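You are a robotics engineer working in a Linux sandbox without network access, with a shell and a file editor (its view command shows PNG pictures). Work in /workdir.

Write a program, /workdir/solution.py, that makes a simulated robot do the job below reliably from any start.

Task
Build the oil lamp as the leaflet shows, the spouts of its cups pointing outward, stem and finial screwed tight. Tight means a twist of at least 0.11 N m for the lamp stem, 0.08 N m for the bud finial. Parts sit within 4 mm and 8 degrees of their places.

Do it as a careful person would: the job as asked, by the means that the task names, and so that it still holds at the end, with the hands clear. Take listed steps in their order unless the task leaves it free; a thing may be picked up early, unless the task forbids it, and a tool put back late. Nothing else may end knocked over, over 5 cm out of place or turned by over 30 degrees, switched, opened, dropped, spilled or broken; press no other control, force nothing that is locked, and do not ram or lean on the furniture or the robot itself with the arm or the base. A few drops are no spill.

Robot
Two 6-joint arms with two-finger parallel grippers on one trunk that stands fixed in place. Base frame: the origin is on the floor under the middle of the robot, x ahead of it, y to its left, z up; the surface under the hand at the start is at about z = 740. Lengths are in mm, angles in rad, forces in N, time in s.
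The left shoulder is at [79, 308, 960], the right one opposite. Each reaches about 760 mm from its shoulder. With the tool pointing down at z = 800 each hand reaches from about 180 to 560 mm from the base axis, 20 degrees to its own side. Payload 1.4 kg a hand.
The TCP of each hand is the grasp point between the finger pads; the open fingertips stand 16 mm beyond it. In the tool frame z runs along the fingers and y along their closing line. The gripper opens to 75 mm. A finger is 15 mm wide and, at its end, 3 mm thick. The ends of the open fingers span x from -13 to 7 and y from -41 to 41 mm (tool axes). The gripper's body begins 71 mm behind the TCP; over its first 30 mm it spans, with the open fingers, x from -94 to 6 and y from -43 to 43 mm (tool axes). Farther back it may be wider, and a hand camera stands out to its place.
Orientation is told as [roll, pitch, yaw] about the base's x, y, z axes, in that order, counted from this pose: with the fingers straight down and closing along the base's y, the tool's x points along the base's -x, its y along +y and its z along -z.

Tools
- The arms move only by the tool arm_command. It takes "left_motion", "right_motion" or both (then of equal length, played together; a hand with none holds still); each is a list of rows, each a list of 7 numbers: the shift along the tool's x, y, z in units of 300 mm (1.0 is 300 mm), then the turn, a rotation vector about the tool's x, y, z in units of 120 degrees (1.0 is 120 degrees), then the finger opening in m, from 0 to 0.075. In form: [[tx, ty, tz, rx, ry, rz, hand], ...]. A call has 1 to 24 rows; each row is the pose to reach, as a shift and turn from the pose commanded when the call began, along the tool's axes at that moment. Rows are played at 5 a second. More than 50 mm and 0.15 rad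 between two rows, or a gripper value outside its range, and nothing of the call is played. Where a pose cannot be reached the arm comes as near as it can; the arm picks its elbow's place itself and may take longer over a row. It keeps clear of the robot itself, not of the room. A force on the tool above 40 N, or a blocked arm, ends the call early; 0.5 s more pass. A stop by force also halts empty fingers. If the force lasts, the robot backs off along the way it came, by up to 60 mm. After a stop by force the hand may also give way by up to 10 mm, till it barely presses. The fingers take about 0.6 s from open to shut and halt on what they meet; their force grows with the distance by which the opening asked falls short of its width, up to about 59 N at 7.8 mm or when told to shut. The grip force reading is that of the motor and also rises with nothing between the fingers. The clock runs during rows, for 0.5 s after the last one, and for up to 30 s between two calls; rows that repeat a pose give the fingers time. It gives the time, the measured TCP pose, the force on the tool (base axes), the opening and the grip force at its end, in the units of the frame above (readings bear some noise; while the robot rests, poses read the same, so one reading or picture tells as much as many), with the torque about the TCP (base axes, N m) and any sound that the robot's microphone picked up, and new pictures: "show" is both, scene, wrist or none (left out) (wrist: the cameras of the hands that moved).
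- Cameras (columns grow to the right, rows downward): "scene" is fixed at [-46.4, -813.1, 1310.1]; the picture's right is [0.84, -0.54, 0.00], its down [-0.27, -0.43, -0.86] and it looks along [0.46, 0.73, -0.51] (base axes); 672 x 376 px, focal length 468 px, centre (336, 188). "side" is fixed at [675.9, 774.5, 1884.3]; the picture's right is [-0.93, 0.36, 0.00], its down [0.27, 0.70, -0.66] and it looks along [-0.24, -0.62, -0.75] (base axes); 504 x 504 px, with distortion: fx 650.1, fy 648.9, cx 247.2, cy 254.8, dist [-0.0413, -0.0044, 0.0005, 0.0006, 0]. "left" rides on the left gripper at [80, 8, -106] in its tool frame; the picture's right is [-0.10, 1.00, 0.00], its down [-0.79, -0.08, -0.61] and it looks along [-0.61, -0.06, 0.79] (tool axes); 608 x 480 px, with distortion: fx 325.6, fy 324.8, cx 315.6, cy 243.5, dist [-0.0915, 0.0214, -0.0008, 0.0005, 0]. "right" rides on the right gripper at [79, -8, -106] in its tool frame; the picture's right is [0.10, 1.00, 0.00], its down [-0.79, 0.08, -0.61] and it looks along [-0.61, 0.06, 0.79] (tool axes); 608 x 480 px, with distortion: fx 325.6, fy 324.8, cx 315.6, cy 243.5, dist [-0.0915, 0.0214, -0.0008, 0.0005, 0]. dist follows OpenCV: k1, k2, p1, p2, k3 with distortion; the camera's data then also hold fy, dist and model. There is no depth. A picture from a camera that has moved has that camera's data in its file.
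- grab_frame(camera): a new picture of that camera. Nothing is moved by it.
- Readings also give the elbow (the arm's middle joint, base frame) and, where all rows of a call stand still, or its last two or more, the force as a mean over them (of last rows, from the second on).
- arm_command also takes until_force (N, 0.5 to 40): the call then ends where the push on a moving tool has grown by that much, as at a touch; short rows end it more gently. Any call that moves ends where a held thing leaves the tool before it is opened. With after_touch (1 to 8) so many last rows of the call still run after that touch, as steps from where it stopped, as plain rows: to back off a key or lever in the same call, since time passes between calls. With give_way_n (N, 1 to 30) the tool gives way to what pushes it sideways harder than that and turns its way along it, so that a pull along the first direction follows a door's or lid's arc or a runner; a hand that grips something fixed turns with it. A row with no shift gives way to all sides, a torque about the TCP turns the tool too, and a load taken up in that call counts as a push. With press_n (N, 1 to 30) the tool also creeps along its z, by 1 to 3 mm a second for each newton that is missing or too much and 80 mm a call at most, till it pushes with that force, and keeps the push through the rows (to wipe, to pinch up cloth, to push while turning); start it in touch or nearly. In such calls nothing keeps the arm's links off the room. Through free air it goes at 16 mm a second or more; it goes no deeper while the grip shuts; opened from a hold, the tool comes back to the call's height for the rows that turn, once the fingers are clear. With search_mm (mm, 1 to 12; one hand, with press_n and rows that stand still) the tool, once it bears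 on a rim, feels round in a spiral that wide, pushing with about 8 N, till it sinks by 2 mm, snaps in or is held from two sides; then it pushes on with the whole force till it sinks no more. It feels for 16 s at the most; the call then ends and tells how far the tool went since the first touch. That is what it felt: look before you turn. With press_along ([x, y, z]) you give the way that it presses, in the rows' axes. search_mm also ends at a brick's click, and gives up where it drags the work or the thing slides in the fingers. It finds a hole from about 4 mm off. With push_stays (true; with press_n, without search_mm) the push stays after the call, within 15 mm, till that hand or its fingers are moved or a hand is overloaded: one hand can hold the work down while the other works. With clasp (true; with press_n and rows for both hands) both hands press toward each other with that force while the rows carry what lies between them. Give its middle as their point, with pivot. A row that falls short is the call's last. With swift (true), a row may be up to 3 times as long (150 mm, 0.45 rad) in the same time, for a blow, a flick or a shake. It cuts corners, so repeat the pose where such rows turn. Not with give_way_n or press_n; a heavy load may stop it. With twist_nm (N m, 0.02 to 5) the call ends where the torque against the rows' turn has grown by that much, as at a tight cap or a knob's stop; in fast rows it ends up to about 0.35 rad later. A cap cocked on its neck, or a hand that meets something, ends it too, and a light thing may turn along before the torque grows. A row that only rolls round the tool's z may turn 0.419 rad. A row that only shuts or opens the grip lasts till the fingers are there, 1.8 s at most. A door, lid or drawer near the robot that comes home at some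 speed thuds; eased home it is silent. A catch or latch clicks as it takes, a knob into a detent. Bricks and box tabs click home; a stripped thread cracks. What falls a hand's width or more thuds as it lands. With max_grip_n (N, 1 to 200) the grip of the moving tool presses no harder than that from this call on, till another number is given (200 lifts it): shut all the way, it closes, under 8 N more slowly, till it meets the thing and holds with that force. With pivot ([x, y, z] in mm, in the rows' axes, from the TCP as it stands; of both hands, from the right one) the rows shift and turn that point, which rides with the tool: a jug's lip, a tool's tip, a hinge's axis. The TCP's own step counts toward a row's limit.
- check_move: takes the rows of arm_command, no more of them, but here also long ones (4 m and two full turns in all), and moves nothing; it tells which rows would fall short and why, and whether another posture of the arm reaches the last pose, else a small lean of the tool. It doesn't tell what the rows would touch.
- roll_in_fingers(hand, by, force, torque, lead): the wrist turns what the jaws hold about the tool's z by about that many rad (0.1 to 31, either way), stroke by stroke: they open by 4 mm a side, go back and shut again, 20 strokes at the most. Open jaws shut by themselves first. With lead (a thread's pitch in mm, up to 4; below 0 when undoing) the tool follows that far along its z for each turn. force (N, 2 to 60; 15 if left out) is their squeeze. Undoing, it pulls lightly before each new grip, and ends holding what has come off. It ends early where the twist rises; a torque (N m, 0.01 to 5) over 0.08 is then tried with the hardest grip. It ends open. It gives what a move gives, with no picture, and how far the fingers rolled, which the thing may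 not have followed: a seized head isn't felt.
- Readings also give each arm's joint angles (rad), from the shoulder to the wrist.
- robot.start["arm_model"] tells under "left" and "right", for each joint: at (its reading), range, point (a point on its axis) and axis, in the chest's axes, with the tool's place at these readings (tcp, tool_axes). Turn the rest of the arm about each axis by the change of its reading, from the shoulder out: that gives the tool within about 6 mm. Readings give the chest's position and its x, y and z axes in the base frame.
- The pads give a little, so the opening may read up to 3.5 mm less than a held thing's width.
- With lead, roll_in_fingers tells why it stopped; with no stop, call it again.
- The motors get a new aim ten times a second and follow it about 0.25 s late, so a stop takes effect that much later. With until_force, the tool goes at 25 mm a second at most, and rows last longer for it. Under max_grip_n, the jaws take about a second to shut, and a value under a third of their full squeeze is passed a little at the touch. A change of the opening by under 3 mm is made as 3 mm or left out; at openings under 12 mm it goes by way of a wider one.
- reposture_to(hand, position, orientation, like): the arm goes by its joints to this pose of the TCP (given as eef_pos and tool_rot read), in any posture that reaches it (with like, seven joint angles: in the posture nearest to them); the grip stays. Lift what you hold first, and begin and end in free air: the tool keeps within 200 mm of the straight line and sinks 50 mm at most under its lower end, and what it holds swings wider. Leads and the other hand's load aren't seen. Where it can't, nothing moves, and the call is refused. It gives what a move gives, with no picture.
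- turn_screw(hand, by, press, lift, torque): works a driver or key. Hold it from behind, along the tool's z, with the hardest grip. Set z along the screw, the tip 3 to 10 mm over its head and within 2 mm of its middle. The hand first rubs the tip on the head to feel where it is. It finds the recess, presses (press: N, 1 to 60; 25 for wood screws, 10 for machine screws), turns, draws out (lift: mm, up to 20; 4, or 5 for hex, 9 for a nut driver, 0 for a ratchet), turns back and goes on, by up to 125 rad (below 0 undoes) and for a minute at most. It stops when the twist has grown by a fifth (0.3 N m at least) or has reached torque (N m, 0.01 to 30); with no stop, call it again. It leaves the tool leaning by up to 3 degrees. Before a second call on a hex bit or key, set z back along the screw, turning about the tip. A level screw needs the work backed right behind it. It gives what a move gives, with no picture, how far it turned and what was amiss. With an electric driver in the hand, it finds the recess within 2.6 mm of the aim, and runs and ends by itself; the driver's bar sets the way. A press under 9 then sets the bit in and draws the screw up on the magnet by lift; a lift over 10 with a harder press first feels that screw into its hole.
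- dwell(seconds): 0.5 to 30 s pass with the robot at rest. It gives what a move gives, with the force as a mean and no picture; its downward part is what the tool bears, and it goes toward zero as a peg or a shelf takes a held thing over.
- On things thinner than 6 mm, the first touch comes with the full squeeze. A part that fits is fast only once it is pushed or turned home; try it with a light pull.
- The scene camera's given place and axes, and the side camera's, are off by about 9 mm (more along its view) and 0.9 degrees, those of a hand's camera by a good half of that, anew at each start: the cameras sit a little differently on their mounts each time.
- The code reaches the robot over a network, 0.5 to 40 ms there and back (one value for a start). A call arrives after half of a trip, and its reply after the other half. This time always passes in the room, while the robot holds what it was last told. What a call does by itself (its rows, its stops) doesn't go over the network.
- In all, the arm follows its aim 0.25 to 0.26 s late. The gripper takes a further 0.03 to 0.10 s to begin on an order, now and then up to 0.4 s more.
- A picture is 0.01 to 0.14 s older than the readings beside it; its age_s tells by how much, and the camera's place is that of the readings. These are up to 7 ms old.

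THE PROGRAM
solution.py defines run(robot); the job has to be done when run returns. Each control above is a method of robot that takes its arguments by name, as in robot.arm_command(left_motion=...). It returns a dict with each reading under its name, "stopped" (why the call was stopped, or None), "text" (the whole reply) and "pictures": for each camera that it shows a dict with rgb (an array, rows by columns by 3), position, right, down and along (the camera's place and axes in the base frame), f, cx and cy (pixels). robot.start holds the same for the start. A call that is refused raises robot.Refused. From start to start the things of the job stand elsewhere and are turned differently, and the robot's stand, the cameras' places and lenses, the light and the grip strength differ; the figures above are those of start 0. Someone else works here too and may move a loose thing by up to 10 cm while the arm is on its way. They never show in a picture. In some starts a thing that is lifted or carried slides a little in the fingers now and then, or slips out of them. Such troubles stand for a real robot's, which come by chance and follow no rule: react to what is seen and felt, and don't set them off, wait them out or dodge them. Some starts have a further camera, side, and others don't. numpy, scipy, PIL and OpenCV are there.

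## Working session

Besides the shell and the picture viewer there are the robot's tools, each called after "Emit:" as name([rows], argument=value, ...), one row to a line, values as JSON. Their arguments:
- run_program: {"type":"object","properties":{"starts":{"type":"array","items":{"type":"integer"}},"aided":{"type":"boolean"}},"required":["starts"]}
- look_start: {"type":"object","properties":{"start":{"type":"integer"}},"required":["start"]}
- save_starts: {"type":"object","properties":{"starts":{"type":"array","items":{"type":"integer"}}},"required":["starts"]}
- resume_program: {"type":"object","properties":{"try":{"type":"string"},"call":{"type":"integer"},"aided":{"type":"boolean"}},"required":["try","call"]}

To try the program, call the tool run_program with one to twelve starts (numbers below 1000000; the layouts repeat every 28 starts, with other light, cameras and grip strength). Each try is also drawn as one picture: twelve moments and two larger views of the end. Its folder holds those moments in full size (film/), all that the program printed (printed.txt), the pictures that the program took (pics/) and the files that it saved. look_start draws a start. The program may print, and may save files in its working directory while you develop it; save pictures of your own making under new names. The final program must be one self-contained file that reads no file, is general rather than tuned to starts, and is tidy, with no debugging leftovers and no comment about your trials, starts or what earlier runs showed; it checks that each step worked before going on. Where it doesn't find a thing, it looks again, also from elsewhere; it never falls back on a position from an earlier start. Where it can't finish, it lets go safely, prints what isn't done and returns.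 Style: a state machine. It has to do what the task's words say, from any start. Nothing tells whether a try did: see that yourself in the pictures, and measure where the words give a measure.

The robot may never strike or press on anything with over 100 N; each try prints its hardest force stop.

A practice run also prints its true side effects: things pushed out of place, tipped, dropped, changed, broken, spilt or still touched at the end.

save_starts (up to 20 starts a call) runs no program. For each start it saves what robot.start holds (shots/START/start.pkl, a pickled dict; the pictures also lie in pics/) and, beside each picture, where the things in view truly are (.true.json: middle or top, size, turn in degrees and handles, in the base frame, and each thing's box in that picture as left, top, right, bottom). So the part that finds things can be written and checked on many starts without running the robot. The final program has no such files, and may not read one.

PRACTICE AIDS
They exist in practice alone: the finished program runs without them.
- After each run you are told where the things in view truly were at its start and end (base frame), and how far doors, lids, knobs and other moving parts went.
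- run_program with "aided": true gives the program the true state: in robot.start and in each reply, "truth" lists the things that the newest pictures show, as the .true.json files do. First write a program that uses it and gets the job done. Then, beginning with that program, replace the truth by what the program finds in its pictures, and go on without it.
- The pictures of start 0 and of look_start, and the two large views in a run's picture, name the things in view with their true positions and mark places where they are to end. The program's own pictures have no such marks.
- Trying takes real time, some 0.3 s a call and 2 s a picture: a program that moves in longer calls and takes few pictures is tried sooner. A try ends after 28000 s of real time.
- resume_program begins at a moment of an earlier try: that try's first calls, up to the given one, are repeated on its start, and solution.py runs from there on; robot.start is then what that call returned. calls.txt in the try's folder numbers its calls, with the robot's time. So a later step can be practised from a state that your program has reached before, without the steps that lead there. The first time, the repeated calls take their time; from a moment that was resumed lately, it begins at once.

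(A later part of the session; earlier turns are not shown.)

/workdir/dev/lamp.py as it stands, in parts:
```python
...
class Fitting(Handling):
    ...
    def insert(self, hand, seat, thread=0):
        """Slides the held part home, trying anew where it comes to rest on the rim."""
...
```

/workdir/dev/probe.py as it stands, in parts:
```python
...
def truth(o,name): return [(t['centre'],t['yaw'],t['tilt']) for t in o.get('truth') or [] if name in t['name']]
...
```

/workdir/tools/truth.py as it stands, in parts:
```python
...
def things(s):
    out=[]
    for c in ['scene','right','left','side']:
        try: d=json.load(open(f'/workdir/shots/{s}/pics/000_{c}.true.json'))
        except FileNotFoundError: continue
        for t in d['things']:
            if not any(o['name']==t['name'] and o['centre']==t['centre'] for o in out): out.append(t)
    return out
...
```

```bash
cd /workdir; cat src/60_handling.py src/70_fitting.py
```

```text
# ---------------------------------------------------------------------------------------------
# Picking up and setting down
# ---------------------------------------------------------------------------------------------

PLAY = 14.0
DETOUR = 2.0


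class Handling(Looking):
    """Takes parts up, and lays them elsewhere till a hand can hold them as their fitting needs."""

    def shapes_besides(self, part):
        shapes = [] if part is self.bench.lamp else self.bench.lamp_shapes()
        return shapes + [(other.kind.shape, other.pose) for other in self.bench.loose
                         if other is not part and norm(other.middle - part.middle) < 110]

    def refind(self, view, part, doubt):
        """Corrects a loose part's pose from a view, where it is no more than about doubt mm off."""
        kind = part.kind
        axes = shift(kind.shape.centre) @ frame(part.pose[:3, :3].T)
        modes = freedom([doubt, doubt, min(doubt, 2.5)], [0.015, 0.015, 0.02 * doubt], axes)
        found = fit(view, kind.shape, part.pose, modes, self.shapes_besides(part), 2)
        note("refind", view, [(kind.shape, found.pose)], kind.name, found.score, found.count, step_of(inv(part.pose) @ found.pose))  #DEV
        if found.score < SEEN:
            raise Interrupted(f"the {kind.name} is not where it was")
        part.pose = found.pose

    def take(self, hand, part, grasp):
        """Closes the fingers on a part, after a look at it from close by."""
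        kind = part.kind
        hand.asked = min(kind.width + PLAY + 12, OPEN)
        self.travel(hand, part.pose @ grasp @ shift(0, 0, -42), hold=2)
        self.refind(hand.look(), part, 4)
        hand.asked = min(kind.width + PLAY, OPEN)
        hand.line(part.pose @ grasp @ shift(0, 0, -18), 12, hold=2)
        self.refind(hand.look(), part, 1.5)
        hand.line(part.pose @ grasp @ shift(0, 0, -8), 5)
        hand.line(part.pose @ grasp, 4, touching=True)
        note("at grasp", None, [], step_of(inv(part.pose @ grasp) @ hand.tool), hand.reading("contact_force"))  #DEV
        opening = hand.grip(0)
        note("grip", None, [], opening)  #DEV
        if not kind.width - 5 < opening < kind.width + 9:
            hand.grip(kind.width + PLAY)
            hand.line(hand.tool @ shift(0, 0, -40))
            raise Interrupted(f"the fingers missed the {kind.name}")
        held = inv(hand.tool) @ part.pose
        hand.part, hand.held = part, shift(0, -apply(held, grasp[:3, 3])[1], 0) @ held

    def lift(self, hand):
        """Takes up what the fingers have closed on, and looks how it sits in them."""
        self.bench.loose.remove(hand.part)
        hand.line(shift(0, 0, 32) @ hand.tool, 8, hold=2)
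        self.check_grip(hand)
        self.see_held(hand, hand.look())

    def see_held(self, hand, view):
        """Finds how the part sits in the fingers, even if it has slid."""
        part = hand.part
        part.pose, pad = view.tool @ hand.held, inv(hand.held) @ shift(0, 0, 8)
        others = self.shapes_besides(part)
        found = fit(view, part.kind.shape, part.pose, freedom([1.5, 0.7, 1.5], [0.02, 0.04, 0.03], pad), others, 2)
        wide = fit(view, part.kind.shape, part.pose, freedom([4, 1, 4], [0.04, 0.2, 0.06], pad), others, 3)
        found = wide if wide.score > found.score + 0.04 else found
        note("held", view, [(part.kind.shape, found.pose)], found.score, wide.score, found.count, step_of(inv(part.pose @ pad) @ found.pose @ pad))  #DEV
        hand.held = inv(view.tool) @ found.pose
        return found.score

    def let_go(self, hand, back=42):
        width = hand.reading("opening")
        hand.part = None
        hand.grip(width + PLAY + 2)
        hand.sync()
        hand.line(hand.tool @ shift(0, 0, -back), 10, hold=2)

    def pick_efforts(self, part):
        """Cost of each hand, hold and roll for taking up a part."""
        kind, obstacles = part.kind, self.bench.obstacles(part)
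        return np.array([effort(hand, part.pose @ kind.grasps, min(kind.width + PLAY, OPEN), obstacles) + kind.roll_costs
                         for hand in self.hands])

    def free_spots(self, kind, obstacles):
        """Places on the board with room for an upright part, away from where the lamp is built."""
        size = norm(kind.shape.points[:, :2]).max()
        spots = apply(self.bench.board, np.mgrid[-150:151:10, -360:361:10, :1].reshape(3, -1).T)
        spots = spots[self.bench.on_board(spots, size + 8) & (self.site.distance(spots) > size)]
        room = obstacles.tree.query(spots + 12 * Z)[0] - size
        return thinned(spots[np.argsort(-room)[:(room > 16).sum()]], 50)

    def crowding(self, kind, poses, obstacles):
        """Cost of resting poses that leave little room round the part."""
        points = apply(poses, kind.balls[::2, :3])
        room = obstacles.tree.query(points, distance_upper_bound=40)[0].min(-1)
        fits = (room > 14) & (self.bench.on_board(points, 6) & (self.site.distance(points) > -10)).all(-1)
        return np.where(fits, 0.3 * (1 - np.minimum(room, 40) / 40), np.inf)

    def roadmap(self, part, fitting):
        """Values of resting poses and of holds, given what each hand and hold costs in fitting the part.

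        Gives the poses (spot, upright or lying, direction), the cost that is left from each, and
        the cost left for each hand and hold where the part is set down at least once more.
        """
        kind, obstacles = part.kind, self.bench.obstacles(part)
        leans = turn(np.multiply.outer([0.0] + [kind.lying] * bool(kind.lying), Y))
        poses = kind.resting(DIRECTIONS[None] @ leans[:, None], self.free_spots(kind, obstacles)[:, None, None])
        costs = np.stack([effort(hand, poses[..., None, :, :] @ kind.holds, kind.width + PLAY, obstacles)
                          for hand in self.hands], -2)
        costs[:, 0] = costs[:, 0].min(1, keepdims=True)
        crowding = self.crowding(kind, poses, obstacles)
        onward = np.full(fitting.shape, np.inf)
        for _ in range(4):
            left = crowding + (costs + np.minimum(fitting, onward)).min((-1, -2))
            onward = DETOUR + (costs + left[..., None, None]).min((0, 1, 2), initial=np.inf)
        return poses, left, onward

    def set_down(self, hand, fitting):
        """Puts the held part where it serves best for what is still to be done with it."""
        part, kind, obstacles = hand.part, hand.part.kind, self.bench.obstacles()
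        poses, left, _ = self.roadmap(part, fitting)
        turns = frame(poses[..., None, :3, :3]) @ spin(np.array([0.5, -0.5]) * np.pi - heading(inv(hand.held)[:3, 1]))
        poses = kind.resting(turns, apply(poses, kind.shape.centre)[..., None, :] * [1, 1, 0] + BOARD * Z)
        tools = poses @ inv(hand.held)
        costs = effort(hand, tools, kind.width + PLAY, obstacles) + np.minimum(left, 20)[..., None]
        costs += self.crowding(kind, poses, obstacles)
        costs += norm(tools[..., :3, 3] - hand.tool[:3, 3]) / 2000
        if not np.isfinite(costs).any():
            raise Interrupted(f"no room to set the {kind.name} down")
        best = np.unravel_index(costs.argmin(), costs.shape)
        pose = poses[best]
        note("set down", None, [], kind.name, hand.name, pose[:3, 3], lean_of(pose) / DEG, costs[best], left[best[:-1]], len(poses))  #DEV
        self.travel(hand, shift(0, 0, 28) @ tools[best])
        self.see_held(hand, hand.look())
        pose = kind.resting(frame(pose[:3, :3]), apply(pose, kind.shape.centre) * [1, 1, 0] + BOARD * Z)
        hand.line(shift(0, 0, -5) @ pose @ inv(hand.held), 5, hold=2, touching=True)
        self.check_grip(hand)
        part.pose = hand.tool @ hand.held
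        note("down", None, [], step_of(inv(pose) @ part.pose), hand.reading("contact_force"))  #DEV
        self.bench.loose.append(part)
        self.let_go(hand)
        self.refind(hand.look(), part, 3)

    def fetch(self, kind, seats):
        """Gets a part into a hand that can bring it to one of the seats, setting it down on the way if need be."""
        for _ in range(7):
            obstacles = self.bench.obstacles()
            tools = seats[:, None, None] @ kind.grasps
            fitting = np.array([effort(hand, tools, kind.width + PLAY, obstacles).min(0) for hand in self.hands])
            fitting = (fitting.min(-1, keepdims=True) if kind.round else fitting) + kind.hold_costs[:, None]
            parts = [part for part in self.bench.loose if part.kind is kind]
            if not parts:
                raise Interrupted(f"no {kind.name} is known")
            picks = np.array([self.pick_efforts(part) for part in parts])
            direct, costs = True, picks + fitting
            if costs.min() > DETOUR and kind is not ARMS:
                onward = self.roadmap(parts[picks.min((1, 2, 3)).argmin()], fitting.min(-1))[2]
                if (picks + onward[..., None]).min() < costs.min():
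                    direct, costs = False, picks + onward[..., None]
            if not np.isfinite(costs.min()):
                raise Interrupted(f"no hand can take the {kind.name}")
            which, side, *grasp = np.unravel_index(costs.argmin(), costs.shape)
            hand = self.hands[side]
            note("fetch", None, [], kind.name, parts[which].middle, hand.name, grasp, direct, costs.min(), picks[which, side][tuple(grasp)])  #DEV
            self.take(hand, parts[which], kind.grasps[tuple(grasp)])
            self.lift(hand)
            if direct:
                return hand
            self.set_down(hand, fitting.min(-1))
        raise Interrupted(f"the {kind.name} could not be brought within reach")


class Site:
    """Where the lamp is built, and the way there from where its base stands."""

    def __init__(self, start, end):
        self.start, self.end = start[:2], end[:2]

    def distance(self, points):
        """How far points lie outside the room that the lamp needs."""
        way = self.end - self.start
        along = np.clip((points[..., :2] - self.start) @ way / (way @ way + 1e-6), 0, 1)
        beside = norm(points[..., :2] - self.start - along[..., None] * way)
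        return np.minimum(beside - 72, norm(points[..., :2] - self.end) - 125)


# ---------------------------------------------------------------------------------------------
# Fitting a held part to the lamp
# ---------------------------------------------------------------------------------------------

# A seat: the part's final pose in the lamp's frame, the point of the part that enters first,
# and how far it then still has to sink.
Seat = namedtuple("Seat", "pose tip depth")


class Fitting(Handling):
    """Lines a held part up with its seat by sight, and lowers it."""

    STICK = np.array([0.007, 0.026, 0.016, 0.0125, 0.011, 0.0125])

    def see_lamp(self, hand, view, doubt=2.0):
        lamp = self.bench.lamp
        body = [(BASE, np.eye(4))] + [(part.kind.shape, part.pose) for part in self.bench.fitted]
        others = [(hand.part.kind.shape, view.tool @ hand.held)] if hand.part and hand.part is not lamp else []
        modes = freedom([doubt, doubt, 1], [0.004, 0.004, 0.012 * doubt], shift(0, 0, 70))
        found = fit(view, body, standing(place_of(lamp.pose)), modes, others, 1 + (doubt > 2))
        if found.score < SEEN:
            note("no lamp", view, [(shape, found.pose @ M) for shape, M in body], found.score, found.count)  #DEV
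            raise Interrupted("the lamp is not where it was")
        lamp.pose = found.pose
        self.lamp_score = found.score  #DEV

    def sight(self, hand, seat, grip):
        """Looks at lamp and held part, and gives the part's pose in the seat's frame."""
        view = hand.look()
        self.see_lamp(hand, view)
        modes = freedom([0.6, 0.3, 0.6], [0.01, 0.02, 0.015], inv(grip) @ shift(0, 0, 8))
        found = fit(view, hand.part.kind.shape, view.tool @ grip, modes, self.bench.lamp_shapes())
        hand.held = inv(view.tool) @ found.pose
        local = inv(self.bench.lamp.pose @ seat.pose) @ found.pose
        note("sight", view, [(hand.part.kind.shape, found.pose)] + self.bench.lamp_shapes(), self.lamp_score, found.score, step_of(local), hand.reading("contact_force"))  #DEV
        return local

    def over(self, hand, seat, height, roll=0.0):
        """Tool pose that has the held part so high over its seat."""
        return self.bench.lamp.pose @ seat.pose @ shift(0, 0, height) @ spin(roll) @ inv(hand.held)

    def line_up(self, hand, seat, grip):
        """Nudges the wrist joints till a turn of the shoulder alone would lead the tip into its seat.

        Gives the shoulder's turn that brings the tip to the mouth, and the turn for each further mm.
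        """
        rest, extra, last = hand.joints, np.zeros(6), np.zeros(6)
        hand.play(rest[None], 0)
        for _ in range(10):
            local = self.sight(hand, seat, grip)
            tool, joints = hand.tool, hand.joints
            tip = apply(tool @ hand.held, seat.tip)
            mouth = apply(self.bench.lamp.pose @ seat.pose, seat.tip + seat.depth * Z)
            slides, turns = np.split(hand.kinematics.jacobian(joints + hand.deviation(joints)), 2)
            turns = tool[:3, :3] @ turns
            slides = tool[:3, :3] @ slides + np.cross(turns.T, tip - tool[:3, 3]).T
            twist = 0 if hand.part.kind.round else -heading(local[:3, 0])
            drop, *wrist = np.linalg.solve(np.r_[slides, turns[2:]][:, [1, 3, 4, 5]], np.r_[mouth - tip, twist])
            miss = norm((slides[:, 3:5] @ wrist[:2])[:2])
            note("  miss", None, [], (slides[:, 3:5] @ wrist[:2])[:2], twist / DEG, tip[2] - mouth[2])  #DEV
            if miss < 0.45 and abs(twist) < 1 * DEG:
                break
            step = np.r_[0, 0, 0, wrist] * (abs(np.r_[0, 0, 0, wrist]) > [1, 1, 1, 0.0013, 0.0013, 0.008])
            extra += 0.002 * ((last * step > 0) & (abs(step) > 0.6 * abs(last))) - 0.001 * (last * step < 0)
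            last, goal = step, np.r_[rest[:3], joints[3:]] + step
            hand.play(np.array([goal + np.sign(step) * (self.STICK + extra)] * 2 + [goal]), 0)
        return drop, -1 / slides[2, 1]

    def lower(self, hand, seat, roll):
        """Brings the held part from above onto its seat's mouth, and presses lightly."""
        self.travel(hand, self.over(hand, seat, seat.depth + 24, roll), hold=2)
        view = hand.look()
        self.see_lamp(hand, view, 4)
        self.see_held(hand, view)
        grip = hand.held
        hand.line(self.over(hand, seat, seat.depth + 8, roll), 5)
        drop, rate = self.line_up(hand, seat, grip)
        aims = np.tile(hand.aim, (4, 1))
        aims[:, 1] = hand.joints[1] + np.sign(rate) * np.linspace(0.015, 0.02 + abs(drop + 3 * rate), 4)
        hand.play(aims)
        return grip

    def best_roll(self, hand, seat):
        rolls = ROLLS if hand.part.kind.round else np.zeros(1)
        tools = self.over(hand, seat, seat.depth, rolls)
        costs = effort(hand, tools, hand.part.kind.width + PLAY, self.bench.obstacles(), 24)
        costs += 0.3 * hand.joints_for(tools)[0][:, 5] ** 2
        return costs.min(), rolls[costs.argmin()]

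    def insert(self, hand, seat, thread=0):
        """Slides the held part home, trying anew where it comes to rest on the rim."""
        roll = self.best_roll(hand, seat)[1]
        for _ in range(5):
            grip = self.lower(hand, seat, roll)
            hand.line(self.over(hand, seat, thread - 6, roll), 3, touching=True)
            self.check_grip(hand)
            local = self.sight(hand, seat, grip)
            if apply(local, seat.tip)[2] - seat.tip[2] < thread + 2.5:
                hand.line(self.over(hand, seat, thread, roll), 3, touching=True)
                return
            hand.line(shift(0, 0, seat.depth + 22 - local[2, 3]) @ hand.tool, 4)
        raise Interrupted(f"the {hand.part.kind.name} does not go into its seat")

    def leave(self, hand, seat):
        """Lets go of a seated part and looks that it has stayed."""
        part = hand.part
        pose = self.bench.lamp.pose @ seat.pose
        part.pose = seat.pose
        self.bench.fitted.append(part)
        self.let_go(hand)
        view = hand.look()
        self.see_lamp(hand, view)
        pose = self.bench.lamp.pose @ seat.pose
        others = self.bench.lamp_shapes()[:-1]
        found = fit(view, part.kind.shape, pose, freedom(1, [0.02, 0.02, 0.03]), others, 2)
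        note("left", view, [(part.kind.shape, found.pose)] + others, self.lamp_score, found.score, step_of(inv(pose) @ found.pose))  #DEV
        part.pose = inv(self.bench.lamp.pose) @ found.pose


    def turn_lamp(self, hand, angle):
        """Turns the lamp on its foot by a seated part that is still held."""
        lamp = self.bench.lamp
        turns = lamp.pose @ spin(np.linspace(0, angle, int(abs(angle) / 0.06) + 2)[1:]) @ inv(lamp.pose)
        part = inv(lamp.pose) @ hand.tool @ hand.held
        hand.follow(hand.joints_for(turns @ hand.tool)[0])
        hand.relax()
        lamp.pose = standing(place_of(hand.tool @ hand.held @ inv(part)))
        self.see_lamp(hand, hand.look(), 5)

    def stroke_range(self, hand, seat):
        """The widest run of rolls through which the hand can turn a seated part."""
        rolls = self.best_roll(hand, seat)[1] + np.arange(-90, 91, 10) * DEG
        good = effort(hand, self.over(hand, seat, 0, rolls), hand.part.kind.width + 2 * PLAY, self.bench.obstacles(), 5) < 2.5
        first, last = 9 - np.argmin(np.r_[good[8::-1], False]), 9 + np.argmin(np.r_[good[10:], False])
        return rolls[first], rolls[last]

    def screw(self, hand, seat, twist):
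        """Turns the seated part clockwise, stroke by stroke, till the thread resists with this twist."""
        end, start = self.stroke_range(hand, seat)
        roll = heading((inv(self.bench.lamp.pose) @ hand.tool @ hand.held)[:3, 0])
        roll = (start + end) / 2 + wrap(roll - (start + end) / 2)
        for _ in range(int(7 * 2 * np.pi / (start - end))):
            hand.grip(hand.part.kind.width + 2 * PLAY)
            hand.follow(hand.joints_for(self.over(hand, seat, 1, np.linspace(roll, start, 12)))[0])
            hand.grip(0)
            self.check_grip(hand)
            roll = end
            try:
                hand.follow(hand.joints_for(self.over(hand, seat, -2, np.arange(start, end, -0.09)))[0], twist_nm=twist)
            except Stopped:
                note("stopped", None, [], hand.reply["stopped"], hand.reading("moment"), hand.reading("contact_force"), [k for k in hand.reply if not k.startswith(("left", "right", "chest"))])  #DEV
                return
            note("stroke", None, [], (start - end) / DEG, hand.reading("opening"), hand.reading("moment"), hand.reading("contact_force"))  #DEV
        raise Interrupted(f"the {hand.part.kind.name} does not get tight")
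```

```bash
cd /workdir; cat dev/mock.py dev/ex.py; cat solution.py | head -60; cat tools/nv.py tools/build.py tools/truth.py
```

```text
"kinematic stand-in for the robot: shakes out code and planning errors"
from ex import *
import truth,copy
KEY={'lamp arm':ARMS,'oil cup':CUPS,'locking collar':COLLARS,'top dish':DISHES,'lamp stem':STEMS,'bud finial':FINIALS}
BASEAT={5:(525,-100),18:(425,0)}
class Refused(Exception): pass
class Mock:
    Refused=Refused
    def __init__(s,start,drops=()):
        s.rng=rng=np.random.default_rng(start); L=start%28; s.start=st=pickle.load(open(f'/workdir/shots/{L}/start.pkl','rb')); st.pop('truth',None)
        T=truth.things(L); s.calls=s.pics=s.rows=0; s.drops=list(drops); s.carries=0; s.bumps={}
        s.H={n:Hand(s,n) for n in('left','right')}
        for h in s.H.values():
            h.errors=rng.normal(size=16)*np.r_[np.array([.5,.8,.8,1,.8,2])*DEG,3,3,4,[.3*DEG]*3,[0]*4]; h.q=h.joints; h.cmd=h.read_pose(); h.open=75.; h.obj=None; h.turned=0
        arms=[t for t in T if t['name']=='lamp arm']; yaw=arms[0]['yaw']*DEG; c=np.mean([t['centre'] for t in arms],0)
        b=[t for t in T if t['name']=='oil lamp base']; p=np.array(b[0]['centre'][:2] if b else apply(shift(c)@spin(yaw),[-29,-250,0])[:2],float)
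        s.board=shift(*p,BOARD)@spin(yaw)@shift(-10,0,0); s.b=b=Bench(); b.board=s.board; b.lamp=Part(BASES,standing(np.r_[p,yaw-np.pi/2]))
        b.loose=[Part(ARMS,s.board@M) for M in RACK_SEATS]
        for t in T:
            k=KEY.get(t['name'])
            if k and k is not ARMS:
                R=spin(t['yaw']*DEG)@k.rests[int(t['tilt']>45 and len(k.rests)>1)]; b.loose.append(Part(k,R)); s.rest(b.loose[-1],R,np.array(t['centre'],float))
        for k in LOOSE_KINDS:
            while sum(p.kind is k for p in b.loose)<k.count:
                c=apply(s.board,[rng.uniform(-120,120),rng.uniform(-340,-100),0])
                if all(norm(p.middle-c)>75 for p in b.loose): b.loose.append(Part(k,np.eye(4))); s.rest(b.loose[-1],k.rests[-1] if k in(STEMS,FINIALS) else k.rests[0],c)
        a=rng.uniform(-20,20)*DEG; far=max(200,max((apply(inv(s.board@spin(a)),p.middle)[0]+38 for p in b.loose if abs(apply(inv(s.board@spin(a)),p.middle)[1])<250)))
        e=np.linspace([0,-215,0],[0,215,0],12); b.leaflet=(Shape([loft([np.r_[e[::-1],e+2*X]+z*Z for z in np.linspace(0,310,10)])],brass=False),s.board@spin(a)@shift(far,0,-9)@turn(27*DEG*Y))
        s.rays={}; s.start={**st,'pictures':{**st['pictures']}}
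    def rest(s,p,R,c):
        p.pose=p.kind.resting(frame(R[:3,:3]),c*[1,1,0]); P=apply(p.pose,p.kind.shape.skin); p.pose=shift(0,0,(s.b.floor(P)-P[:,2]).max())@p.pose
    def read(s,stopped=None):
        o={'stopped':stopped,'text':'','time':s.rows*.2}
        for n,h in s.H.items():
            M=h.kinematics.forward(h.q)
            o.update({n+'_eef_pos':M[:3,3].tolist(),n+'_tool_rot':Rotation.from_matrix((M@DOWN)[:3,:3]).as_euler('xyz').tolist(),n+'_opening':h.open,n+'_contact_force':[0,0,0],n+'_moment':[0,0,0],n+'_gripper_force':0,n+'_joint angles':[0]*7})
        return o
    def seats(s,k):
        if k is ARMS: return [spin(a)@shift(SLOT_RADIUS,0,HUB_TOP) for a in SLOTS]
        if k is CUPS: return [spin(a)@shift(SLOT_RADIUS+PEG_AT,0,HUB_TOP+PAN_TOP) for a in SLOTS]
        return [shift(0,0,{COLLARS:86.8,STEMS:102.8,DISHES:160,FINIALS:184}[k])]
    def seated(s,p,pose,below=8):
        for M in s.seats(p.kind):
            e=inv(s.b.lamp.pose@M)@pose
            if norm(e[:2,3])<3 and -below<e[2,3]<5 and lean_of(e)<.12 and (p.kind.round or abs(heading(e[:3,0]))<.15): return M@spin(heading(e[:3,0])*p.kind.round)
    def release(s,h):
        p,h.obj=h.obj,None
        if p is s.b.lamp: return
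        M=s.seated(p,p.pose)
        if M is not None: p.pose=M; s.b.fitted.append(p); return
        k=p.kind; up=inv(p.pose)[:3,2]; R=min(np.r_[k.rests],key=lambda r:abs(lean_of(r)-lean_of(p.pose))+(k is ARMS)*s.rng.random()*.01+(k is ARMS)*norm(inv(r)[:3,2]-up))
        if p.middle[2]>815 and k in(STEMS,FINIALS): R=k.rests[1]
        want=inv(R)[:3,2]
        if k is not ARMS: want=apply(spin(heading(up)-heading(want)),want)
        ax=np.cross(want,up); s.rest(p,p.pose@turn(unit(ax)*np.arccos(np.clip(want@up,-1,1))),p.middle); s.b.loose.append(p)
    def arm_command(s,left_motion=None,right_motion=None,twist_nm=None,**kw):
        s.calls+=1; h=s.H['left' if left_motion else 'right']; rows=np.array(left_motion or right_motion); assert 1<=len(rows)<=24 and np.isfinite(rows).all()
        P=h.cmd@nudge(rows[:,:6]*np.repeat([300,120*DEG],3)); d=step_of(inv(np.r_[[h.cmd],P[:-1]])@P)
        if norm(d[:,:3]).max()>50 or norm(d[:,3:]).max()>.15: raise Refused(f'rows {norm(d[:,:3]).max()} {norm(d[:,3:]).max()}')
        obst=s.b.obstacles(h.obj); moving=abs(rows[:,:6]).max()>0
        for M,row in zip(P,rows):
            s.rows+=1; aim,room=h.kinematics.inverse(M)
            if room<-1e-3: print('MOCK out of reach',M[:3,3])
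            h.cmd=M; T0=h.tool_at(h.q); h.q=np.clip(h.q,aim-h.lags[1],aim-h.lags[0]); T=h.tool_at(h.q); want=row[6]*1000
            if h.obj and want>h.open: s.release(h)
            if h.obj:
                p=h.obj; was=p.pose; p.pose=T@h.held
                if p is s.b.lamp: p.pose=standing(place_of(p.pose))
                elif p.kind is ARMS and h.seat is not None and abs(step_of(inv(was)@p.pose)[5])>.02: s.b.lamp.pose=standing(place_of(p.pose@inv(h.seat)))
                if p is not s.b.lamp:
                    h.seat=s.seated(p,p.pose)
                    if norm(T[:2,3]-T0[:2,3])>15 and h.fresh:
                        h.fresh=False; s.carries+=1
                        if s.carries in s.drops: print('MOCK drop',p.kind.name); s.release(h); h.open=0; h.cmd=h.kinematics.forward(h.q); return s.read('the held thing left the tool')
                if twist_nm:
                    h.turned+=abs(step_of(inv(T0)@T)[5])
                    if h.turned>7: h.turned=0; h.cmd=h.kinematics.forward(h.q); return s.read('stopped in row 3: the twist grew')
            elif want<1 and h.open>1:
                h.open=0
                for p in s.b.loose+s.b.fitted+[s.b.lamp]:
                    pose=s.b.lamp.pose@p.pose if p in s.b.fitted else p.pose; Q=apply(inv(T)@pose,p.kind.shape.fine_skin); Q=Q[(abs(Q[:,0]-1)<6)&(Q[:,2]<16)&(Q[:,2]>-12)&(abs(Q[:,1])<h.was/2)]
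                    if len(Q)>8 and np.ptp(Q[:,1])>h.open: h.open=np.ptp(Q[:,1]); h.obj=p; h.held=shift(0,-(Q[:,1].max()+Q[:,1].min())/2,0)@inv(T)@pose
                if h.obj and h.obj is not s.b.lamp: (s.b.loose if h.obj in s.b.loose else s.b.fitted).remove(h.obj); h.obj.pose=T@h.held; h.seat=None; h.fresh=True
            elif want>=1: h.open=h.was=want
            if moving:
                g=obst.clearance(T[None],gripper_balls(h.open))[0]
                if g<-1.5 and not s.bumps.get(s.calls): s.bumps[s.calls]=g; print(f'MOCK bump {g:.1f}',T[:3,3],h.obj and h.obj.kind.name)
        return s.read()
    def reposture_to(s,hand,position,orientation,like=None):
        s.calls+=1; h=s.H[hand]; h.cmd=frame(Rotation.from_euler('xyz',orientation).as_matrix(),position)@DOWN; return s.read()
    def check_move(s,**kw): s.calls+=1; return {'text':'all rows are reached'}
    def dwell(s,seconds): return s.read()
    def grab_frame(s,camera):
        s.pics+=1; h=s.H[camera]; pic=dict(s.start['pictures'][camera]); T=h.tool_at(h.q); G=h.kinematics.forward(h.q)@h.given_mount
        pic.update(position=G[:3,3],right=G[:3,0],down=G[:3,1],along=G[:3,2])
        if camera not in s.rays:
            v=View(pic,shift(0,0,1)@DOWN); s.rays[camera]=v,((v.on_plane(np.mgrid[:348,:608][::-1].reshape(2,-1).T,0)-Z)@DOWN[:3,:3]).astype(np.float32)
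        v,rays=s.rays[camera]; v.pose=C=T@h.mount(); B=inv(s.board)@C; r=rays@B[:3,:3].T.astype(np.float32); g=B[:2,3].astype(np.float32)+r[:,:2]*(np.float32(B[2,3])/np.maximum(-r[:,2:],.01))
        im=np.zeros((480,608,3),np.uint8); lab=(g[:,0]>-180).astype(np.uint8)+((abs(g[:,0])<160)&(abs(g[:,1])<370)); im[:348]=np.array([[70,70,70],[165,135,105],[140,85,88]],np.uint8)[lab].reshape(348,608,3)
        items=s.b.shapes()+[(finger_shape(h.open),T)]+[(x.obj.kind.shape,x.obj.pose) for x in s.H.values() if x.obj and x.obj is not s.b.lamp]; F=[]
        for sh,M in items:
            L=inv(C)@M; P=apply(L,sh.points); f=(sh.normals@inv(L)[:3,3]>sh.levels)&(P[sh.faces,2]>15).all(1); n=sh.normals[f]@M[:3,:3].T
            col=np.array((235,200,110) if sh.brass else (150,110,70) if sh is RACK[0] else (240,236,228) if sh is s.b.leaflet[0] else (30,30,30))*(.72+(.28 if sh is not s.b.leaflet[0] else 0)*n@[.45,.3,.84]+.25*(sh is s.b.leaflet[0]))[:,None]
            d=norm(P[sh.faces[f]].mean(1)) if sh is not RACK[0] else np.full(f.sum(),norm(P).max()+100)
            if sh is BASE: d=d+8
            F.append(np.c_[d,col,np.round(8*v.pixels(P)).clip(-1e5,1e5)[sh.faces[f]].reshape(-1,6)])
            if sh is BASE:
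                m=apply(L,sh.lines[:,0]).reshape(5,4,3); q=np.round(8*v.pixels(m)); F+=[np.c_[norm(m.mean(1))-6,np.tile([70,55,20],(5,1)),q[:,k].reshape(5,6)] for k in([0,1,2],[0,2,3])]*bool((m[...,2]>15).all())
        F=np.concatenate(F); F=F[np.argsort(-F[:,0])]; q=F[:,4:].reshape(-1,3,2).astype(np.int32); k=(q.max(1)>0).all(1)&(q.min(1)<[608*8,350*8]).all(1)
        for c,t in zip(F[k,1:4].tolist(),q[k]): cv2.fillConvexPoly(im,t,c,shift=3)
        pic['rgb']=cv2.GaussianBlur(im,(0,0),.7); return {**s.read(),'pictures':{camera:pic}}
if __name__=='__main__':
    import runpy,traceback
    for a in sys.argv[1:]:
        st,*dr=map(int,a.split(',')); d=f'/workdir/mock/m_start{st}'; os.makedirs(d,exist_ok=True); os.chdir(d)
        for f in('notes.pkl','moves.pkl'): os.path.exists(f) and os.remove(f)
        import lamp; lamp.NOTES.clear()
        R=Mock(st,dr); t=time.time(); sys.stdout=open('out.txt','w',buffering=1); err=''
        try: runpy.run_path('/workdir/solution.py')['run'](R)
        except Exception: err=traceback.format_exc(-3)
        sys.stdout=sys.__stdout__; print(a,f'{time.time()-t:.0f}s calls',R.calls,'pics',R.pics,'rows',R.rows,'fitted',len(R.b.fitted),'bumps',len(R.bumps),min(R.bumps.values(),default=0),err,flush=True)
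"helpers for aided experiments"
from dv import *
def P(p,yaw=0,tilt=0,az=None):
    az=yaw if az is None else az
    return shift(p)@turn(-tilt*DEG*toward(np.array((az+90)*DEG)))@spin(yaw*DEG)@DOWN
def tr(o,name): return [t for t in o.get('truth') or [] if name in t['name']]
def aim_at(h,target,dist,yaw,tilt,az=None):
    R=P([0,0,0],yaw,tilt,az); c=R@h.mount()
    return shift(np.array(target)-c[:3,3]-dist*unit(c[:3,2]-0.25*c[:3,1]))@R
def goto(h,M,hold=2):
    q,r=h.joints_for(M)
    if r<0.0: raise Interrupted(f'unreachable {M[:3,3]}')
    h.sync(); h.follow(q[None],hold=hold)
def finger_fit(h,v):
    b=v.blockers; v.blockers=[]
    f=fit(v,b[0][0],v.tool,freedom([4,4,6],.6*DEG,h.mount()),searches=2); v.blockers=b
    return (h,inv(v.pose)@f.pose,whitening(f.information,freedom(.3,.2*DEG))),f.score
def base_pose(p): return shift(p[0],p[1],BOARD)@spin(p[2])
def fmt(M): s=step_of(M); return f'{s[:3]} {s[3:]/DEG}'
def quick_cal(h,place,n=10):
    S=[];F=[];places=[np.array(place,float)]; c=np.array([*place[:2],800]); az=heading(c-h.shoulder)/DEG; rng=np.random.default_rng(0); k=0
    while len(S)<n and k<300:
        k+=1; M=aim_at(h,c,rng.uniform(230,300),az+rng.uniform(-100,100),rng.uniform(-8,25),az+rng.uniform(-60,60))
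        if h.joints_for(M)[1]<0.05 or M[2,3]<895: continue
        goto(h,M); v=h.look()
        if len(F)<3:
            f,sc=finger_fit(h,v); F.append(f); print('finger',sc,fmt(inv(h.given_mount)@inv(f[1])))
            places=calibrate([h],S,F,places); h.locate(v)
        g=base_pose(places[0]); w=1 if len(S)>2 else 3
        f=fit(v,BASE,g,freedom(4*w,1*DEG*w,shift(0,0,50)),searches=2); print('base',f.score,f.count,fmt(inv(g)@f.pose))
        if f.score>0.4:
            S.append((h,0,v.joints,inv(v.pose)@f.pose,whitening(f.information,freedom(.5,.15*DEG,inv(f.pose)@v.tool))))
            t=time.time(); places=calibrate([h],S,F,places)
    print('errors',h.errors[:6]/DEG,h.errors[6:9],h.errors[9:]/DEG,places,time.time()-t)
    return places[0]
def setup(robot,cal,start=27):
    now=robot.start; robot.start=pickle.load(open(f'/workdir/shots/{start}/start.pkl','rb'))
    h=Hand(robot,'left'); h.other=Hand(robot,'right'); robot.start=now; h.reply=h.other.reply=now
    h.errors,p,_,_=pickle.load(open(cal,'rb')); h.aim=h.joints
    h.asked=h.reading('opening') if h.reading('gripper_force')<8 else 0
    return h,p
LOG=[]
def keep(v,tag,**kw):
    LOG.append(dict(tag=tag,pic=dict(rgb=v.rgb,f=v.focal[0],fy=v.focal[1],cx=v.middle[0]+.5,cy=v.middle[1]+.5,dist=v.dist,right=v.given[:3,0],down=v.given[:3,1],along=v.given[:3,2],position=v.given[:3,3]),pose=v.pose,tool=v.tool,opening=v.opening,**kw))
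    pickle.dump(LOG,open('views.pkl','wb'))
def views(f):
    V=[]
    for d in pickle.load(open(f,'rb')):
        v=View(d['pic'],d['pose']); v.tool=d['tool']; v.opening=d['opening']; v.last_row=345; v.blockers=[(finger_shape(v.opening),v.tool)]; v.d=d; V.append(v)
    return V
def settle(h,M,n=4,tol=0.7):
    for i in range(n):
        e=step_of(inv(M)@h.tool); print('   settle',e[:3],e[3:]/DEG)
        if norm(e[:3])<tol and norm(e[3:])<0.012: break
        if i==n-1: break
        d=h.joints_for(M)[0]-h.joints; off=h.aim-h.joints
        lead=np.where(abs(d)>0.003,np.where(off*np.sign(d)>0.8*h.DRAG,off,np.sign(d)*h.DRAG*0.9),off-d)
        h.play((h.joints+d+lead)[None],1)
def show(o,h,tag=''): print(tag,{k:v for k,v in o.items() if k not in('text','pictures','truth') and not k.startswith(('left','right','chest'))},'tool',h.tool[:3,3],'F',o['left_contact_force'],o['left_moment'],'open',o['left_opening'],o['left_gripper_force'])
class Rig:
    def __init__(s,h,B,shape,H,name,seat):
        s.h,s.B,s.shape,s.H,s.name,s.seat=h,B,shape,H,name,seat; s.extra=[]
    def see(s,tag=None,hs=.4):
        h=s.h; v=h.look(); o=[(sh,s.B@M) for sh,M in s.extra]
        f=fit(v,BASE,s.B,freedom(2,[.3*DEG,.3*DEG,1.5*DEG],shift(0,0,70)),[(s.shape,v.tool@s.H)]+o); s.B=f.pose
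        g=fit(v,s.shape,v.tool@s.H,freedom(hs,1*DEG),[(BASE,s.B)]+o); s.H=inv(v.tool)@g.pose
        e=step_of(inv(s.B@s.seat)@g.pose)
        if tag: keep(v,tag,items=[(s.name,g.pose),('BASE',s.B)]); print(f'  {tag} sc {f.score:.2f} {g.score:.2f} rel',e[:3],e[3:]/DEG,'H',s.H[:3,3],'B',s.B[:3,3],round(heading(s.B[:3,0])/DEG,1))
        return e
    def goal(s,d,yaw=0): return s.B@s.seat@shift(d)@spin(yaw*DEG)@inv(s.H)
def tipjac(h,tip):
    q=h.joints; T0=h.tool; J=h.kinematics.jacobian(q+h.deviation(q)); w=T0[:3,:3]@J[3:]; v=T0[:3,:3]@J[:3]+np.cross(w.T,tip-T0[:3,3]).T
    return v,w
BREAK=np.array([.007,.026,.016,.0125,.011,.0125])
def align(g,tip,depth,off=(0,0),tol=.45,yaw=True,n=8,say=True):
    h=g.h; extra=np.zeros(6); last=None; log=[]
    rest=h.joints; h.play(rest[None],0)
    for i in range(n):
        g.see(); Pp=h.tool@g.H; S=g.B@g.seat; t=apply(Pp,tip); m=apply(S,np.add(tip,[*off,depth])); v,w=tipjac(h,t)
        ya=step_of(S@inv(Pp))[5] if yaw else 0
        x=np.linalg.solve(np.r_[v,w[2:]][:,[1,3,4,5]],np.r_[m-t,ya]); height=t[2]-m[2]
        err=(v[:,3:5]@x[1:3])[:2]; log.append(f'({err[0]:.1f},{err[1]:.1f},{ya/DEG:.1f},h{height:.1f})')
        if norm(err)<tol and abs(ya)<1*DEG or i==n-1: break
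        d=np.r_[0,0,0,x[1:]]; d[abs(d)<[1,1,1,.0013,.0013,.008]]=0
        if last is not None:
            stuck=(last*d>0)&(abs(d)>.6*abs(last)); extra[stuck]+=.002; extra[last*d<0]=np.maximum(extra[last*d<0]-.001,-.003)
        last=d; q=h.joints; q[:3]=rest[:3]
        h.play(np.array([q+d+np.sign(d)*(BREAK+extra)]*2+[q+d]),0)
    if say: print('  align',*log)
    return height,v
def lower(g,height,v,by=3):
    h=g.h; a=h.aim.copy(); s=-np.sign(v[2,1]); q=h.joints
    aims=np.tile(a,(4,1)); aims[:,1]=q[1]+s*np.linspace(.015,.02+(height+by)/abs(v[2,1]),4)
    h.play(aims,1)
def body_room(M):
    W=apply(M,np.array([[0,0,0],[-20,0,-45],[-44,0,-90],[-44,0,-166],[-44,0,-230],[87,0,-116]])); r=np.array([7,35,50,24,5,-8])
    d=np.stack([W[...,0]-174,W[...,2]-880],-1); box=norm(np.maximum(d,0))+np.minimum(d.max(-1),0)-r
    sh=np.hypot(norm(abs(W[...,:2])-[60,300]),np.maximum(W[...,2]-993,0))-r-70
    return np.minimum(box,sh).min(-1)
def notes(run):
    import glob
    f=open((glob.glob(f'/workdir/runs/{run}*')+glob.glob(f'/workdir/mock/{run}'))[0]+'/notes.pkl','rb'); out=[]
    def mk(d):
        v=View({**d['pic'],'rgb':cv2.imdecode(d['pic']['jpg'],1)},d['pose']); v.tool=d['tool']; v.joints=d['joints']; v.opening=d['opening']; v.last_row=345; v.blockers=[(finger_shape(v.opening),v.tool)]; v.d=d; return v
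    while True:
        try: d=pickle.load(f)
        except EOFError: return out
        out.append(lambda d=d: mk(d))
def bench27(robot,cls):
    now=robot.start; robot.start=pickle.load(open('/workdir/shots/27/start.pkl','rb')); w=cls(robot); robot.start=now
    for h in w.hands: h.reply=now; h.aim=h.joints; h.asked=h.reading('opening') if h.reading('gripper_force')<8 else 0
    w.hands[0].errors,p,_,_=pickle.load(open('/workdir/tmp/cal27.pkl','rb')); w.away={w.hands[1]}; w.hands=w.hands[:1]
    b=w.bench; b.lamp=Part(BASES,base_pose(p)); b.board=shift(p[0]-10,p[1],749)@spin(p[2]); w.site=Site(p,p)
    b.fitted=[Part(ARMS,shift(19.5,0,HUB_TOP)@turn(2*DEG*Y))]
    b.loose=[Part(ARMS,b.board@M) for M in RACK_SEATS[1:]]
    def put(k,x,y,az=0,lean=0): b.loose.append(Part(k,k.resting(spin(az*DEG)@turn(Y*lean*DEG),np.array([x-5,y-2,749.]))))
    put(COLLARS,239,289); put(STEMS,237,44,129.7,92.7); put(FINIALS,418,-39,30,90); put(DISHES,434,-201)
    for x,y,a in((328,-64,114),(386,-342,20),(240,-226,-63),(501,88,64),(246,-39,-84)): put(CUPS,x,y,a)
    b.clutter=np.array([[560+h*.45,y,740+h] for y in range(-250,250,10) for h in range(0,300,10)],float)
    return w
class FakeRobot:
    def __init__(s,start): s.start=start
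def survey(s,run='030'):
    st,D=pickle.load(open(f'/workdir/runs/{run}_start{s}/survey.pkl','rb')); R=FakeRobot(st); H={n:Hand(R,n) for n in('left','right')}; V=[]
    for d in D:
        v=H[d['hand']].view_of({**d['pic'],'rgb':cv2.imdecode(d['pic']['rgb'],1)}); v.truth=d['truth']; v.hand=H[d['hand']]; V.append(v)
    return R,H,V
def compare(w,s):
    import truth
    T=truth.things(s%28); L=list(w.bench.loose); key={'arm':'lamp arm','cup':'oil cup','collar':'locking collar','dish':'top dish','stem':'lamp stem','finial':'bud finial'}
    for p in sorted(L,key=lambda p:p.kind.name):
        t=min((t for t in T if t['name']==key[p.kind.name]),key=lambda t:norm(p.middle-t['centre']),default=None)
        if t: print('CMP',p.kind.name,f'{p.merit:.2f}',p.middle.round(),'off',(p.middle-t['centre']).round(),'lean',round(lean_of(p.pose)/DEG),t['tilt'],'yaw',round(heading(p.pose[:3,0])/DEG),t['yaw'])
    print('CMP missing',[w.missing(k) for k in LOOSE_KINDS],'board',place_of(w.bench.board)/[1,1,DEG],'base',w.places[-1]/[1,1,DEG],[t['centre'] for t in T if 'base' in t['name']])
import sys,traceback; sys.path.insert(0,'/workdir/dev')
from ex import *
def run(robot):
    sys.stdout=open('out.txt','w',buffering=1); t0=time.time()
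    try:
        w=Fitting(robot); h=w.find_base(); w.places=[place_of(w.bench.lamp.pose)]
        for hand in sorted(w.hands,key=lambda x:x is not h): w.calibrate_hand(hand,7)
        w.map_furniture(); print('T',time.time()-t0); w.explore(); print('T',time.time()-t0,w.bench.leaflet and (w.bench.leaflet[1][:3,3],np.ptp(w.bench.leaflet[0].points[:,1])))
        compare(w,int(os.getcwd().split('start')[-1]))
    except Exception: print(traceback.format_exc())
"nv.py run cols scale crop|auto|all idx... : draw noted views"
import sys,glob; sys.path.insert(0,'/workdir/dev')
from ex import *
import lamp
V=notes(sys.argv[1]); cols=int(sys.argv[2]); sc=float(sys.argv[3]); crop=sys.argv[4] if sys.argv[4] in('auto','all') else list(map(int,sys.argv[4].split(',')))
idx=[k for a in sys.argv[5:] for k in (range(*map(int,a.split(':'))) if ':' in a else [int(a)])] or range(len(V))
ims=[]
for i in idx:
    if i>=len(V): continue
    v=V[i](); ims.append(label(draw(v,[(getattr(lamp,n),M) for n,M in v.d['items'] if n],sc,crop,3),f"{i} {v.d['tag']}"))
tile(ims,cols)
import glob,sys,re
src=''.join(open(f).read() for f in sorted(glob.glob('/workdir/src/*.py')))
open('/workdir/dev/lamp.py','w').write(src)
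if 'final' in sys.argv:
    out=''.join(l for l in src.splitlines(True) if not l.rstrip().endswith('#DEV'))
    open('/workdir/solution.py','w').write(out.rstrip()+'\n')
import json,glob,sys
def things(s):
    out=[]
    for c in ['scene','right','left','side']:
        try: d=json.load(open(f'/workdir/shots/{s}/pics/000_{c}.true.json'))
        except FileNotFoundError: continue
        for t in d['things']:
            if not any(o['name']==t['name'] and o['centre']==t['centre'] for o in out): out.append(t)
    return out
if __name__=='__main__':
    for s in map(int,sys.argv[1:]):
        print('--',s)
        for t in sorted(things(s),key=lambda t:t['name']):
            print('  ',t['name'],t['centre'],t['size'],t['yaw'],t['tilt'],t['foot_top_z'],{k:v for k,v in t.items() if k not in('name','centre','size','yaw','tilt','foot_top_z','box')} or '')
```

```bash
cd /workdir; python - <<'E'
import sys; sys.path.insert(0,'tools'); import truth
import numpy as np
for s in range(28):
    T=truth.things(s); o=[]
    b=[t for t in T if 'base' in t['name']]
    for n,k in (('locking collar','col'),('lamp stem','stem'),('top dish','dish'),('bud finial','fin'),('oil cup','c')):
        o.append(k+' '+' '.join(f"{t['centre'][0]:.0f},{t['centre'][1]:.0f}"+(f"/{t['tilt']:.0f}" if t['tilt']>3 and k not in('stem','fin') else '') for t in T if t['name']==n))
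    print(s,b and [round(x) for x in b[0]['centre'][:2]],' '.join(o))
E
cat dev/dv.py | head -40
```

```text
0 [375, -100] col 301,123 stem 521,-118 dish 453,-438 fin 349,-474 c 233,-79 538,-293/64 286,-332 263,-208 391,-331
1 [475, 50] col 589,149 stem 706,324 dish 607,-264 fin 364,85 c 590,-65 435,-62 449,-242 379,-140 387,-345
2 [425, 0] col 580,107/18 stem 544,204 dish 537,-363 fin 406,-159 c 270,-129 283,-387 502,-251 280,55 499,-154
3 [475, 50] col 650,152/10 stem 319,27 dish 484,-344/11 fin 500,-166 c 395,185 375,-347 655,-85/64 602,47 436,-147
4 [475, -50] col 614,-20 stem 385,24 dish 462,-312 fin 595,90 c 317,-340 527,-443 330,-441 616,-227 452,-222
5 [] col 435,197 stem 464,-236 dish 661,-88 fin 386,-483 c 468,-495 658,-259 542,-437 559,-208 557,-295
6 [525, 100] col 465,351 stem 387,407 dish 616,-155 fin 390,28 c 489,-187 364,-151 606,-42 408,105 653,66
7 [425, 0] col 593,129/12 stem 303,242 dish 552,-333 fin 522,115 c 424,-111 306,3 320,-194 595,-176/64 384,-315
8 [425, 50] col 537,116 stem 303,254 dish 424,-137 fin 536,-339 c 316,83 299,-69 541,-258 599,-154 273,12
9 [375, 0] col 502,332 stem 477,-19 dish 485,-300 fin 262,-237 c 566,-27/61 545,-204 230,-381 480,-120 349,-343
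10 [475, -50] col 329,92 stem 424,215 dish 581,-300 fin 623,-33 c 313,-19 322,-148 432,-166 641,-137 359,-331
11 [425, -50] col 544,207 stem 498,61 dish 541,-380 fin 620,-17 c 312,4 304,-88 403,-172 305,-182 388,-434
12 [425, 0] col 313,102 stem 588,89 dish 598,-278/12 fin 307,20 c 518,-365 374,-387 570,-130 543,-52 331,-183
13 [425, -50] col 337,212 stem 408,-157 dish 512,-407 fin 564,-177 c 560,-29 296,-119 284,-290 555,-105 599,-260
14 [425, -50] col 265,-56 stem 252,128 dish 537,-406 fin 451,-326 c 411,-233 397,-419 269,-331 395,-154 532,-91
15 [475, 50] col 599,38 stem 392,248 dish 635,-272/20 fin 479,-101 c 305,-346/61 434,-322 469,-188 601,-155 340,-24
16 [475, -100] col 331,-60 stem 357,-158 dish 630,-246/25 fin 609,-452 c 479,-237 549,-344 416,-221 650,-376 341,-340
17 [475, -50] col 608,72 stem 516,-189 dish 592,-195 fin 433,-431 c 334,-83 352,-292 559,-306 434,-161 496,-442
18 [] col 305,163 stem 653,242 dish 381,-134 fin 560,-189 c 454,-392 508,-244 376,-289 597,-18 591,-299
19 [442, -371] col 571,-65 stem 555,-499 dish 287,-618 fin 232,-692 c 171,-662/61 487,-475 94,-529 223,-408 277,-309
20 [375, -50] col 310,273 stem 520,195 dish 497,-330 fin 473,57 c 251,59 266,-16 203,-449/61 214,-154 341,-392
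21 [475, 50] col 600,380 stem 532,-62 dish 400,-296 fin 607,27 c 345,83 525,-218 580,-352/61 593,-34 344,-30
22 [475, 100] col 407,277 stem 629,278 dish 423,-296/10 fin 564,196 c 469,-21 364,140 613,-79 594,120 359,11
23 [475, 50] col 392,270 stem 420,200 dish 465,-86 fin 375,78 c 645,-210 340,-97 326,-348/61 339,3 458,-258
24 [475, -50] col 393,249 stem 450,-158 dish 571,-406 fin 349,-220 c 608,-106 339,3 310,-397 485,-228 402,-442
25 [425, -100] col 294,92 stem 335,-255 dish 519,-485/17 fin 249,-197 c 365,-376 469,-271 416,-461 267,-104 277,-486
26 [] col 468,181 stem 379,172 dish 509,-155 fin 497,-253 c 704,-191/62 374,42 635,-97 416,-389 686,-355/28
27 [375, 50] col 239,289 stem 236,43 dish 434,-201 fin 416,-38 c 328,-64 386,-342 240,-226 501,88 246,-39
import sys,pickle,inspect,os,time,json
sys.path.insert(0,'/workdir/tools')
from lamp import *
np.set_printoptions(precision=2,suppress=True,linewidth=200)
COL=[(255,255,0),(0,255,0),(255,0,255),(255,80,0),(0,160,255)]
def draw(view,items,sc=3,crop=None,px=2):
    im=cv2.resize(view.rgb[:,:,::-1],None,fx=sc,fy=sc,interpolation=cv2.INTER_CUBIC); U=[]
    for k,(shape,M) in enumerate(items):
        uv=Contour(view,shape,M,[o for j,o in enumerate(items) if j!=k],px).pixels; U.append(uv)
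        for u in (uv+0.5)*sc-0.5: im[int(round(u[1])),int(round(u[0]))]=COL[k%5]
    if isinstance(crop,str):
        u=U[0] if crop=='auto' else np.concatenate(U)
        crop=[*np.maximum(u.min(0)-12,0).astype(int),*(u.max(0)+12).astype(int)] if len(u) else None
    if crop is not None: im=im[int(crop[1]*sc):int(crop[3]*sc),int(crop[0]*sc):int(crop[2]*sc)]
    return im
def label(im,t):
    im=im.copy(); cv2.putText(im,str(t),(3,12),0,0.42,(0,255,255)); return im
def tile(ims,cols,out='/workdir/tmp/a.png'):
    rows=[]
    for i in range(0,len(ims),cols):
        h=max(x.shape[0] for x in ims[i:i+cols]); rows.append(np.hstack([cv2.copyMakeBorder(x,0,h-x.shape[0]+2,0,2,0) for x in ims[i:i+cols]]))
    w=max(r.shape[1] for r in rows); cv2.imwrite(out,np.vstack([cv2.copyMakeBorder(r,0,0,0,w-r.shape[1],0) for r in rows]))
def slab(view,M,x0,x1,z0,z1,sc=8,face=True,y=0,gain=1.0):
    if face: M=M@spin(heading(apply(inv(M),view.pose[:3,3]))+np.pi/2)
    A,B=np.meshgrid(np.arange(x0,x1,1/sc),np.arange(z1,z0,-1/sc))
    uv=view.project(apply(M,np.stack([A,0*A+y,B],-1)))
    im=np.clip(cv2.remap(view.rgb[:,:,::-1],uv.astype(np.float32),None,cv2.INTER_CUBIC)*float(gain),0,255).astype(np.uint8)
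    for x in range(int(np.ceil(x0/5))*5,int(x1),5):
        for z in range(int(np.ceil(z0/5))*5,int(z1),5):
            cv2.circle(im,(int((x-x0)*sc),int((z1-z)*sc)),1,(255,255,0) if x%10==0 and z%10==0 else (255,0,0),-1)
            if x==int(np.ceil(x0/5))*5 and z%10==0: cv2.putText(im,str(z),(0,int((z1-z)*sc)+4),0,0.4,(0,255,255))
        if x%10==0: cv2.putText(im,str(x),(int((x-x0)*sc)-8,im.shape[0]-4),0,0.4,(0,255,255))
    return im
def refine(build,par,views,poses,fixed=(),sigs=(2,1.5,1,1,0.8,0.7,0.7),others=None,sd=2,prior=(30,30,30,.3,.3,.3),quiet=False):
    par=dict(par); names=[k for k in par if k not in fixed]; poses=list(poses); p0=np.array([par[k] for k in names],float); m=len(names)
    for sig in sigs:
        S=build(**par); dS=[build(**{**par,k:par[k]+0.01}) for k in names]
        dV=np.array([(d.points-S.points)/0.01 for d in dS]); dL=np.array([(d.lines-S.lines)/0.01 for d in dS]); rows=[]
        for i,(v,M) in enumerate(zip(views,poses)):
            c=Contour(v,S,M,others[i] if others else (),2); k,u=c.src
```

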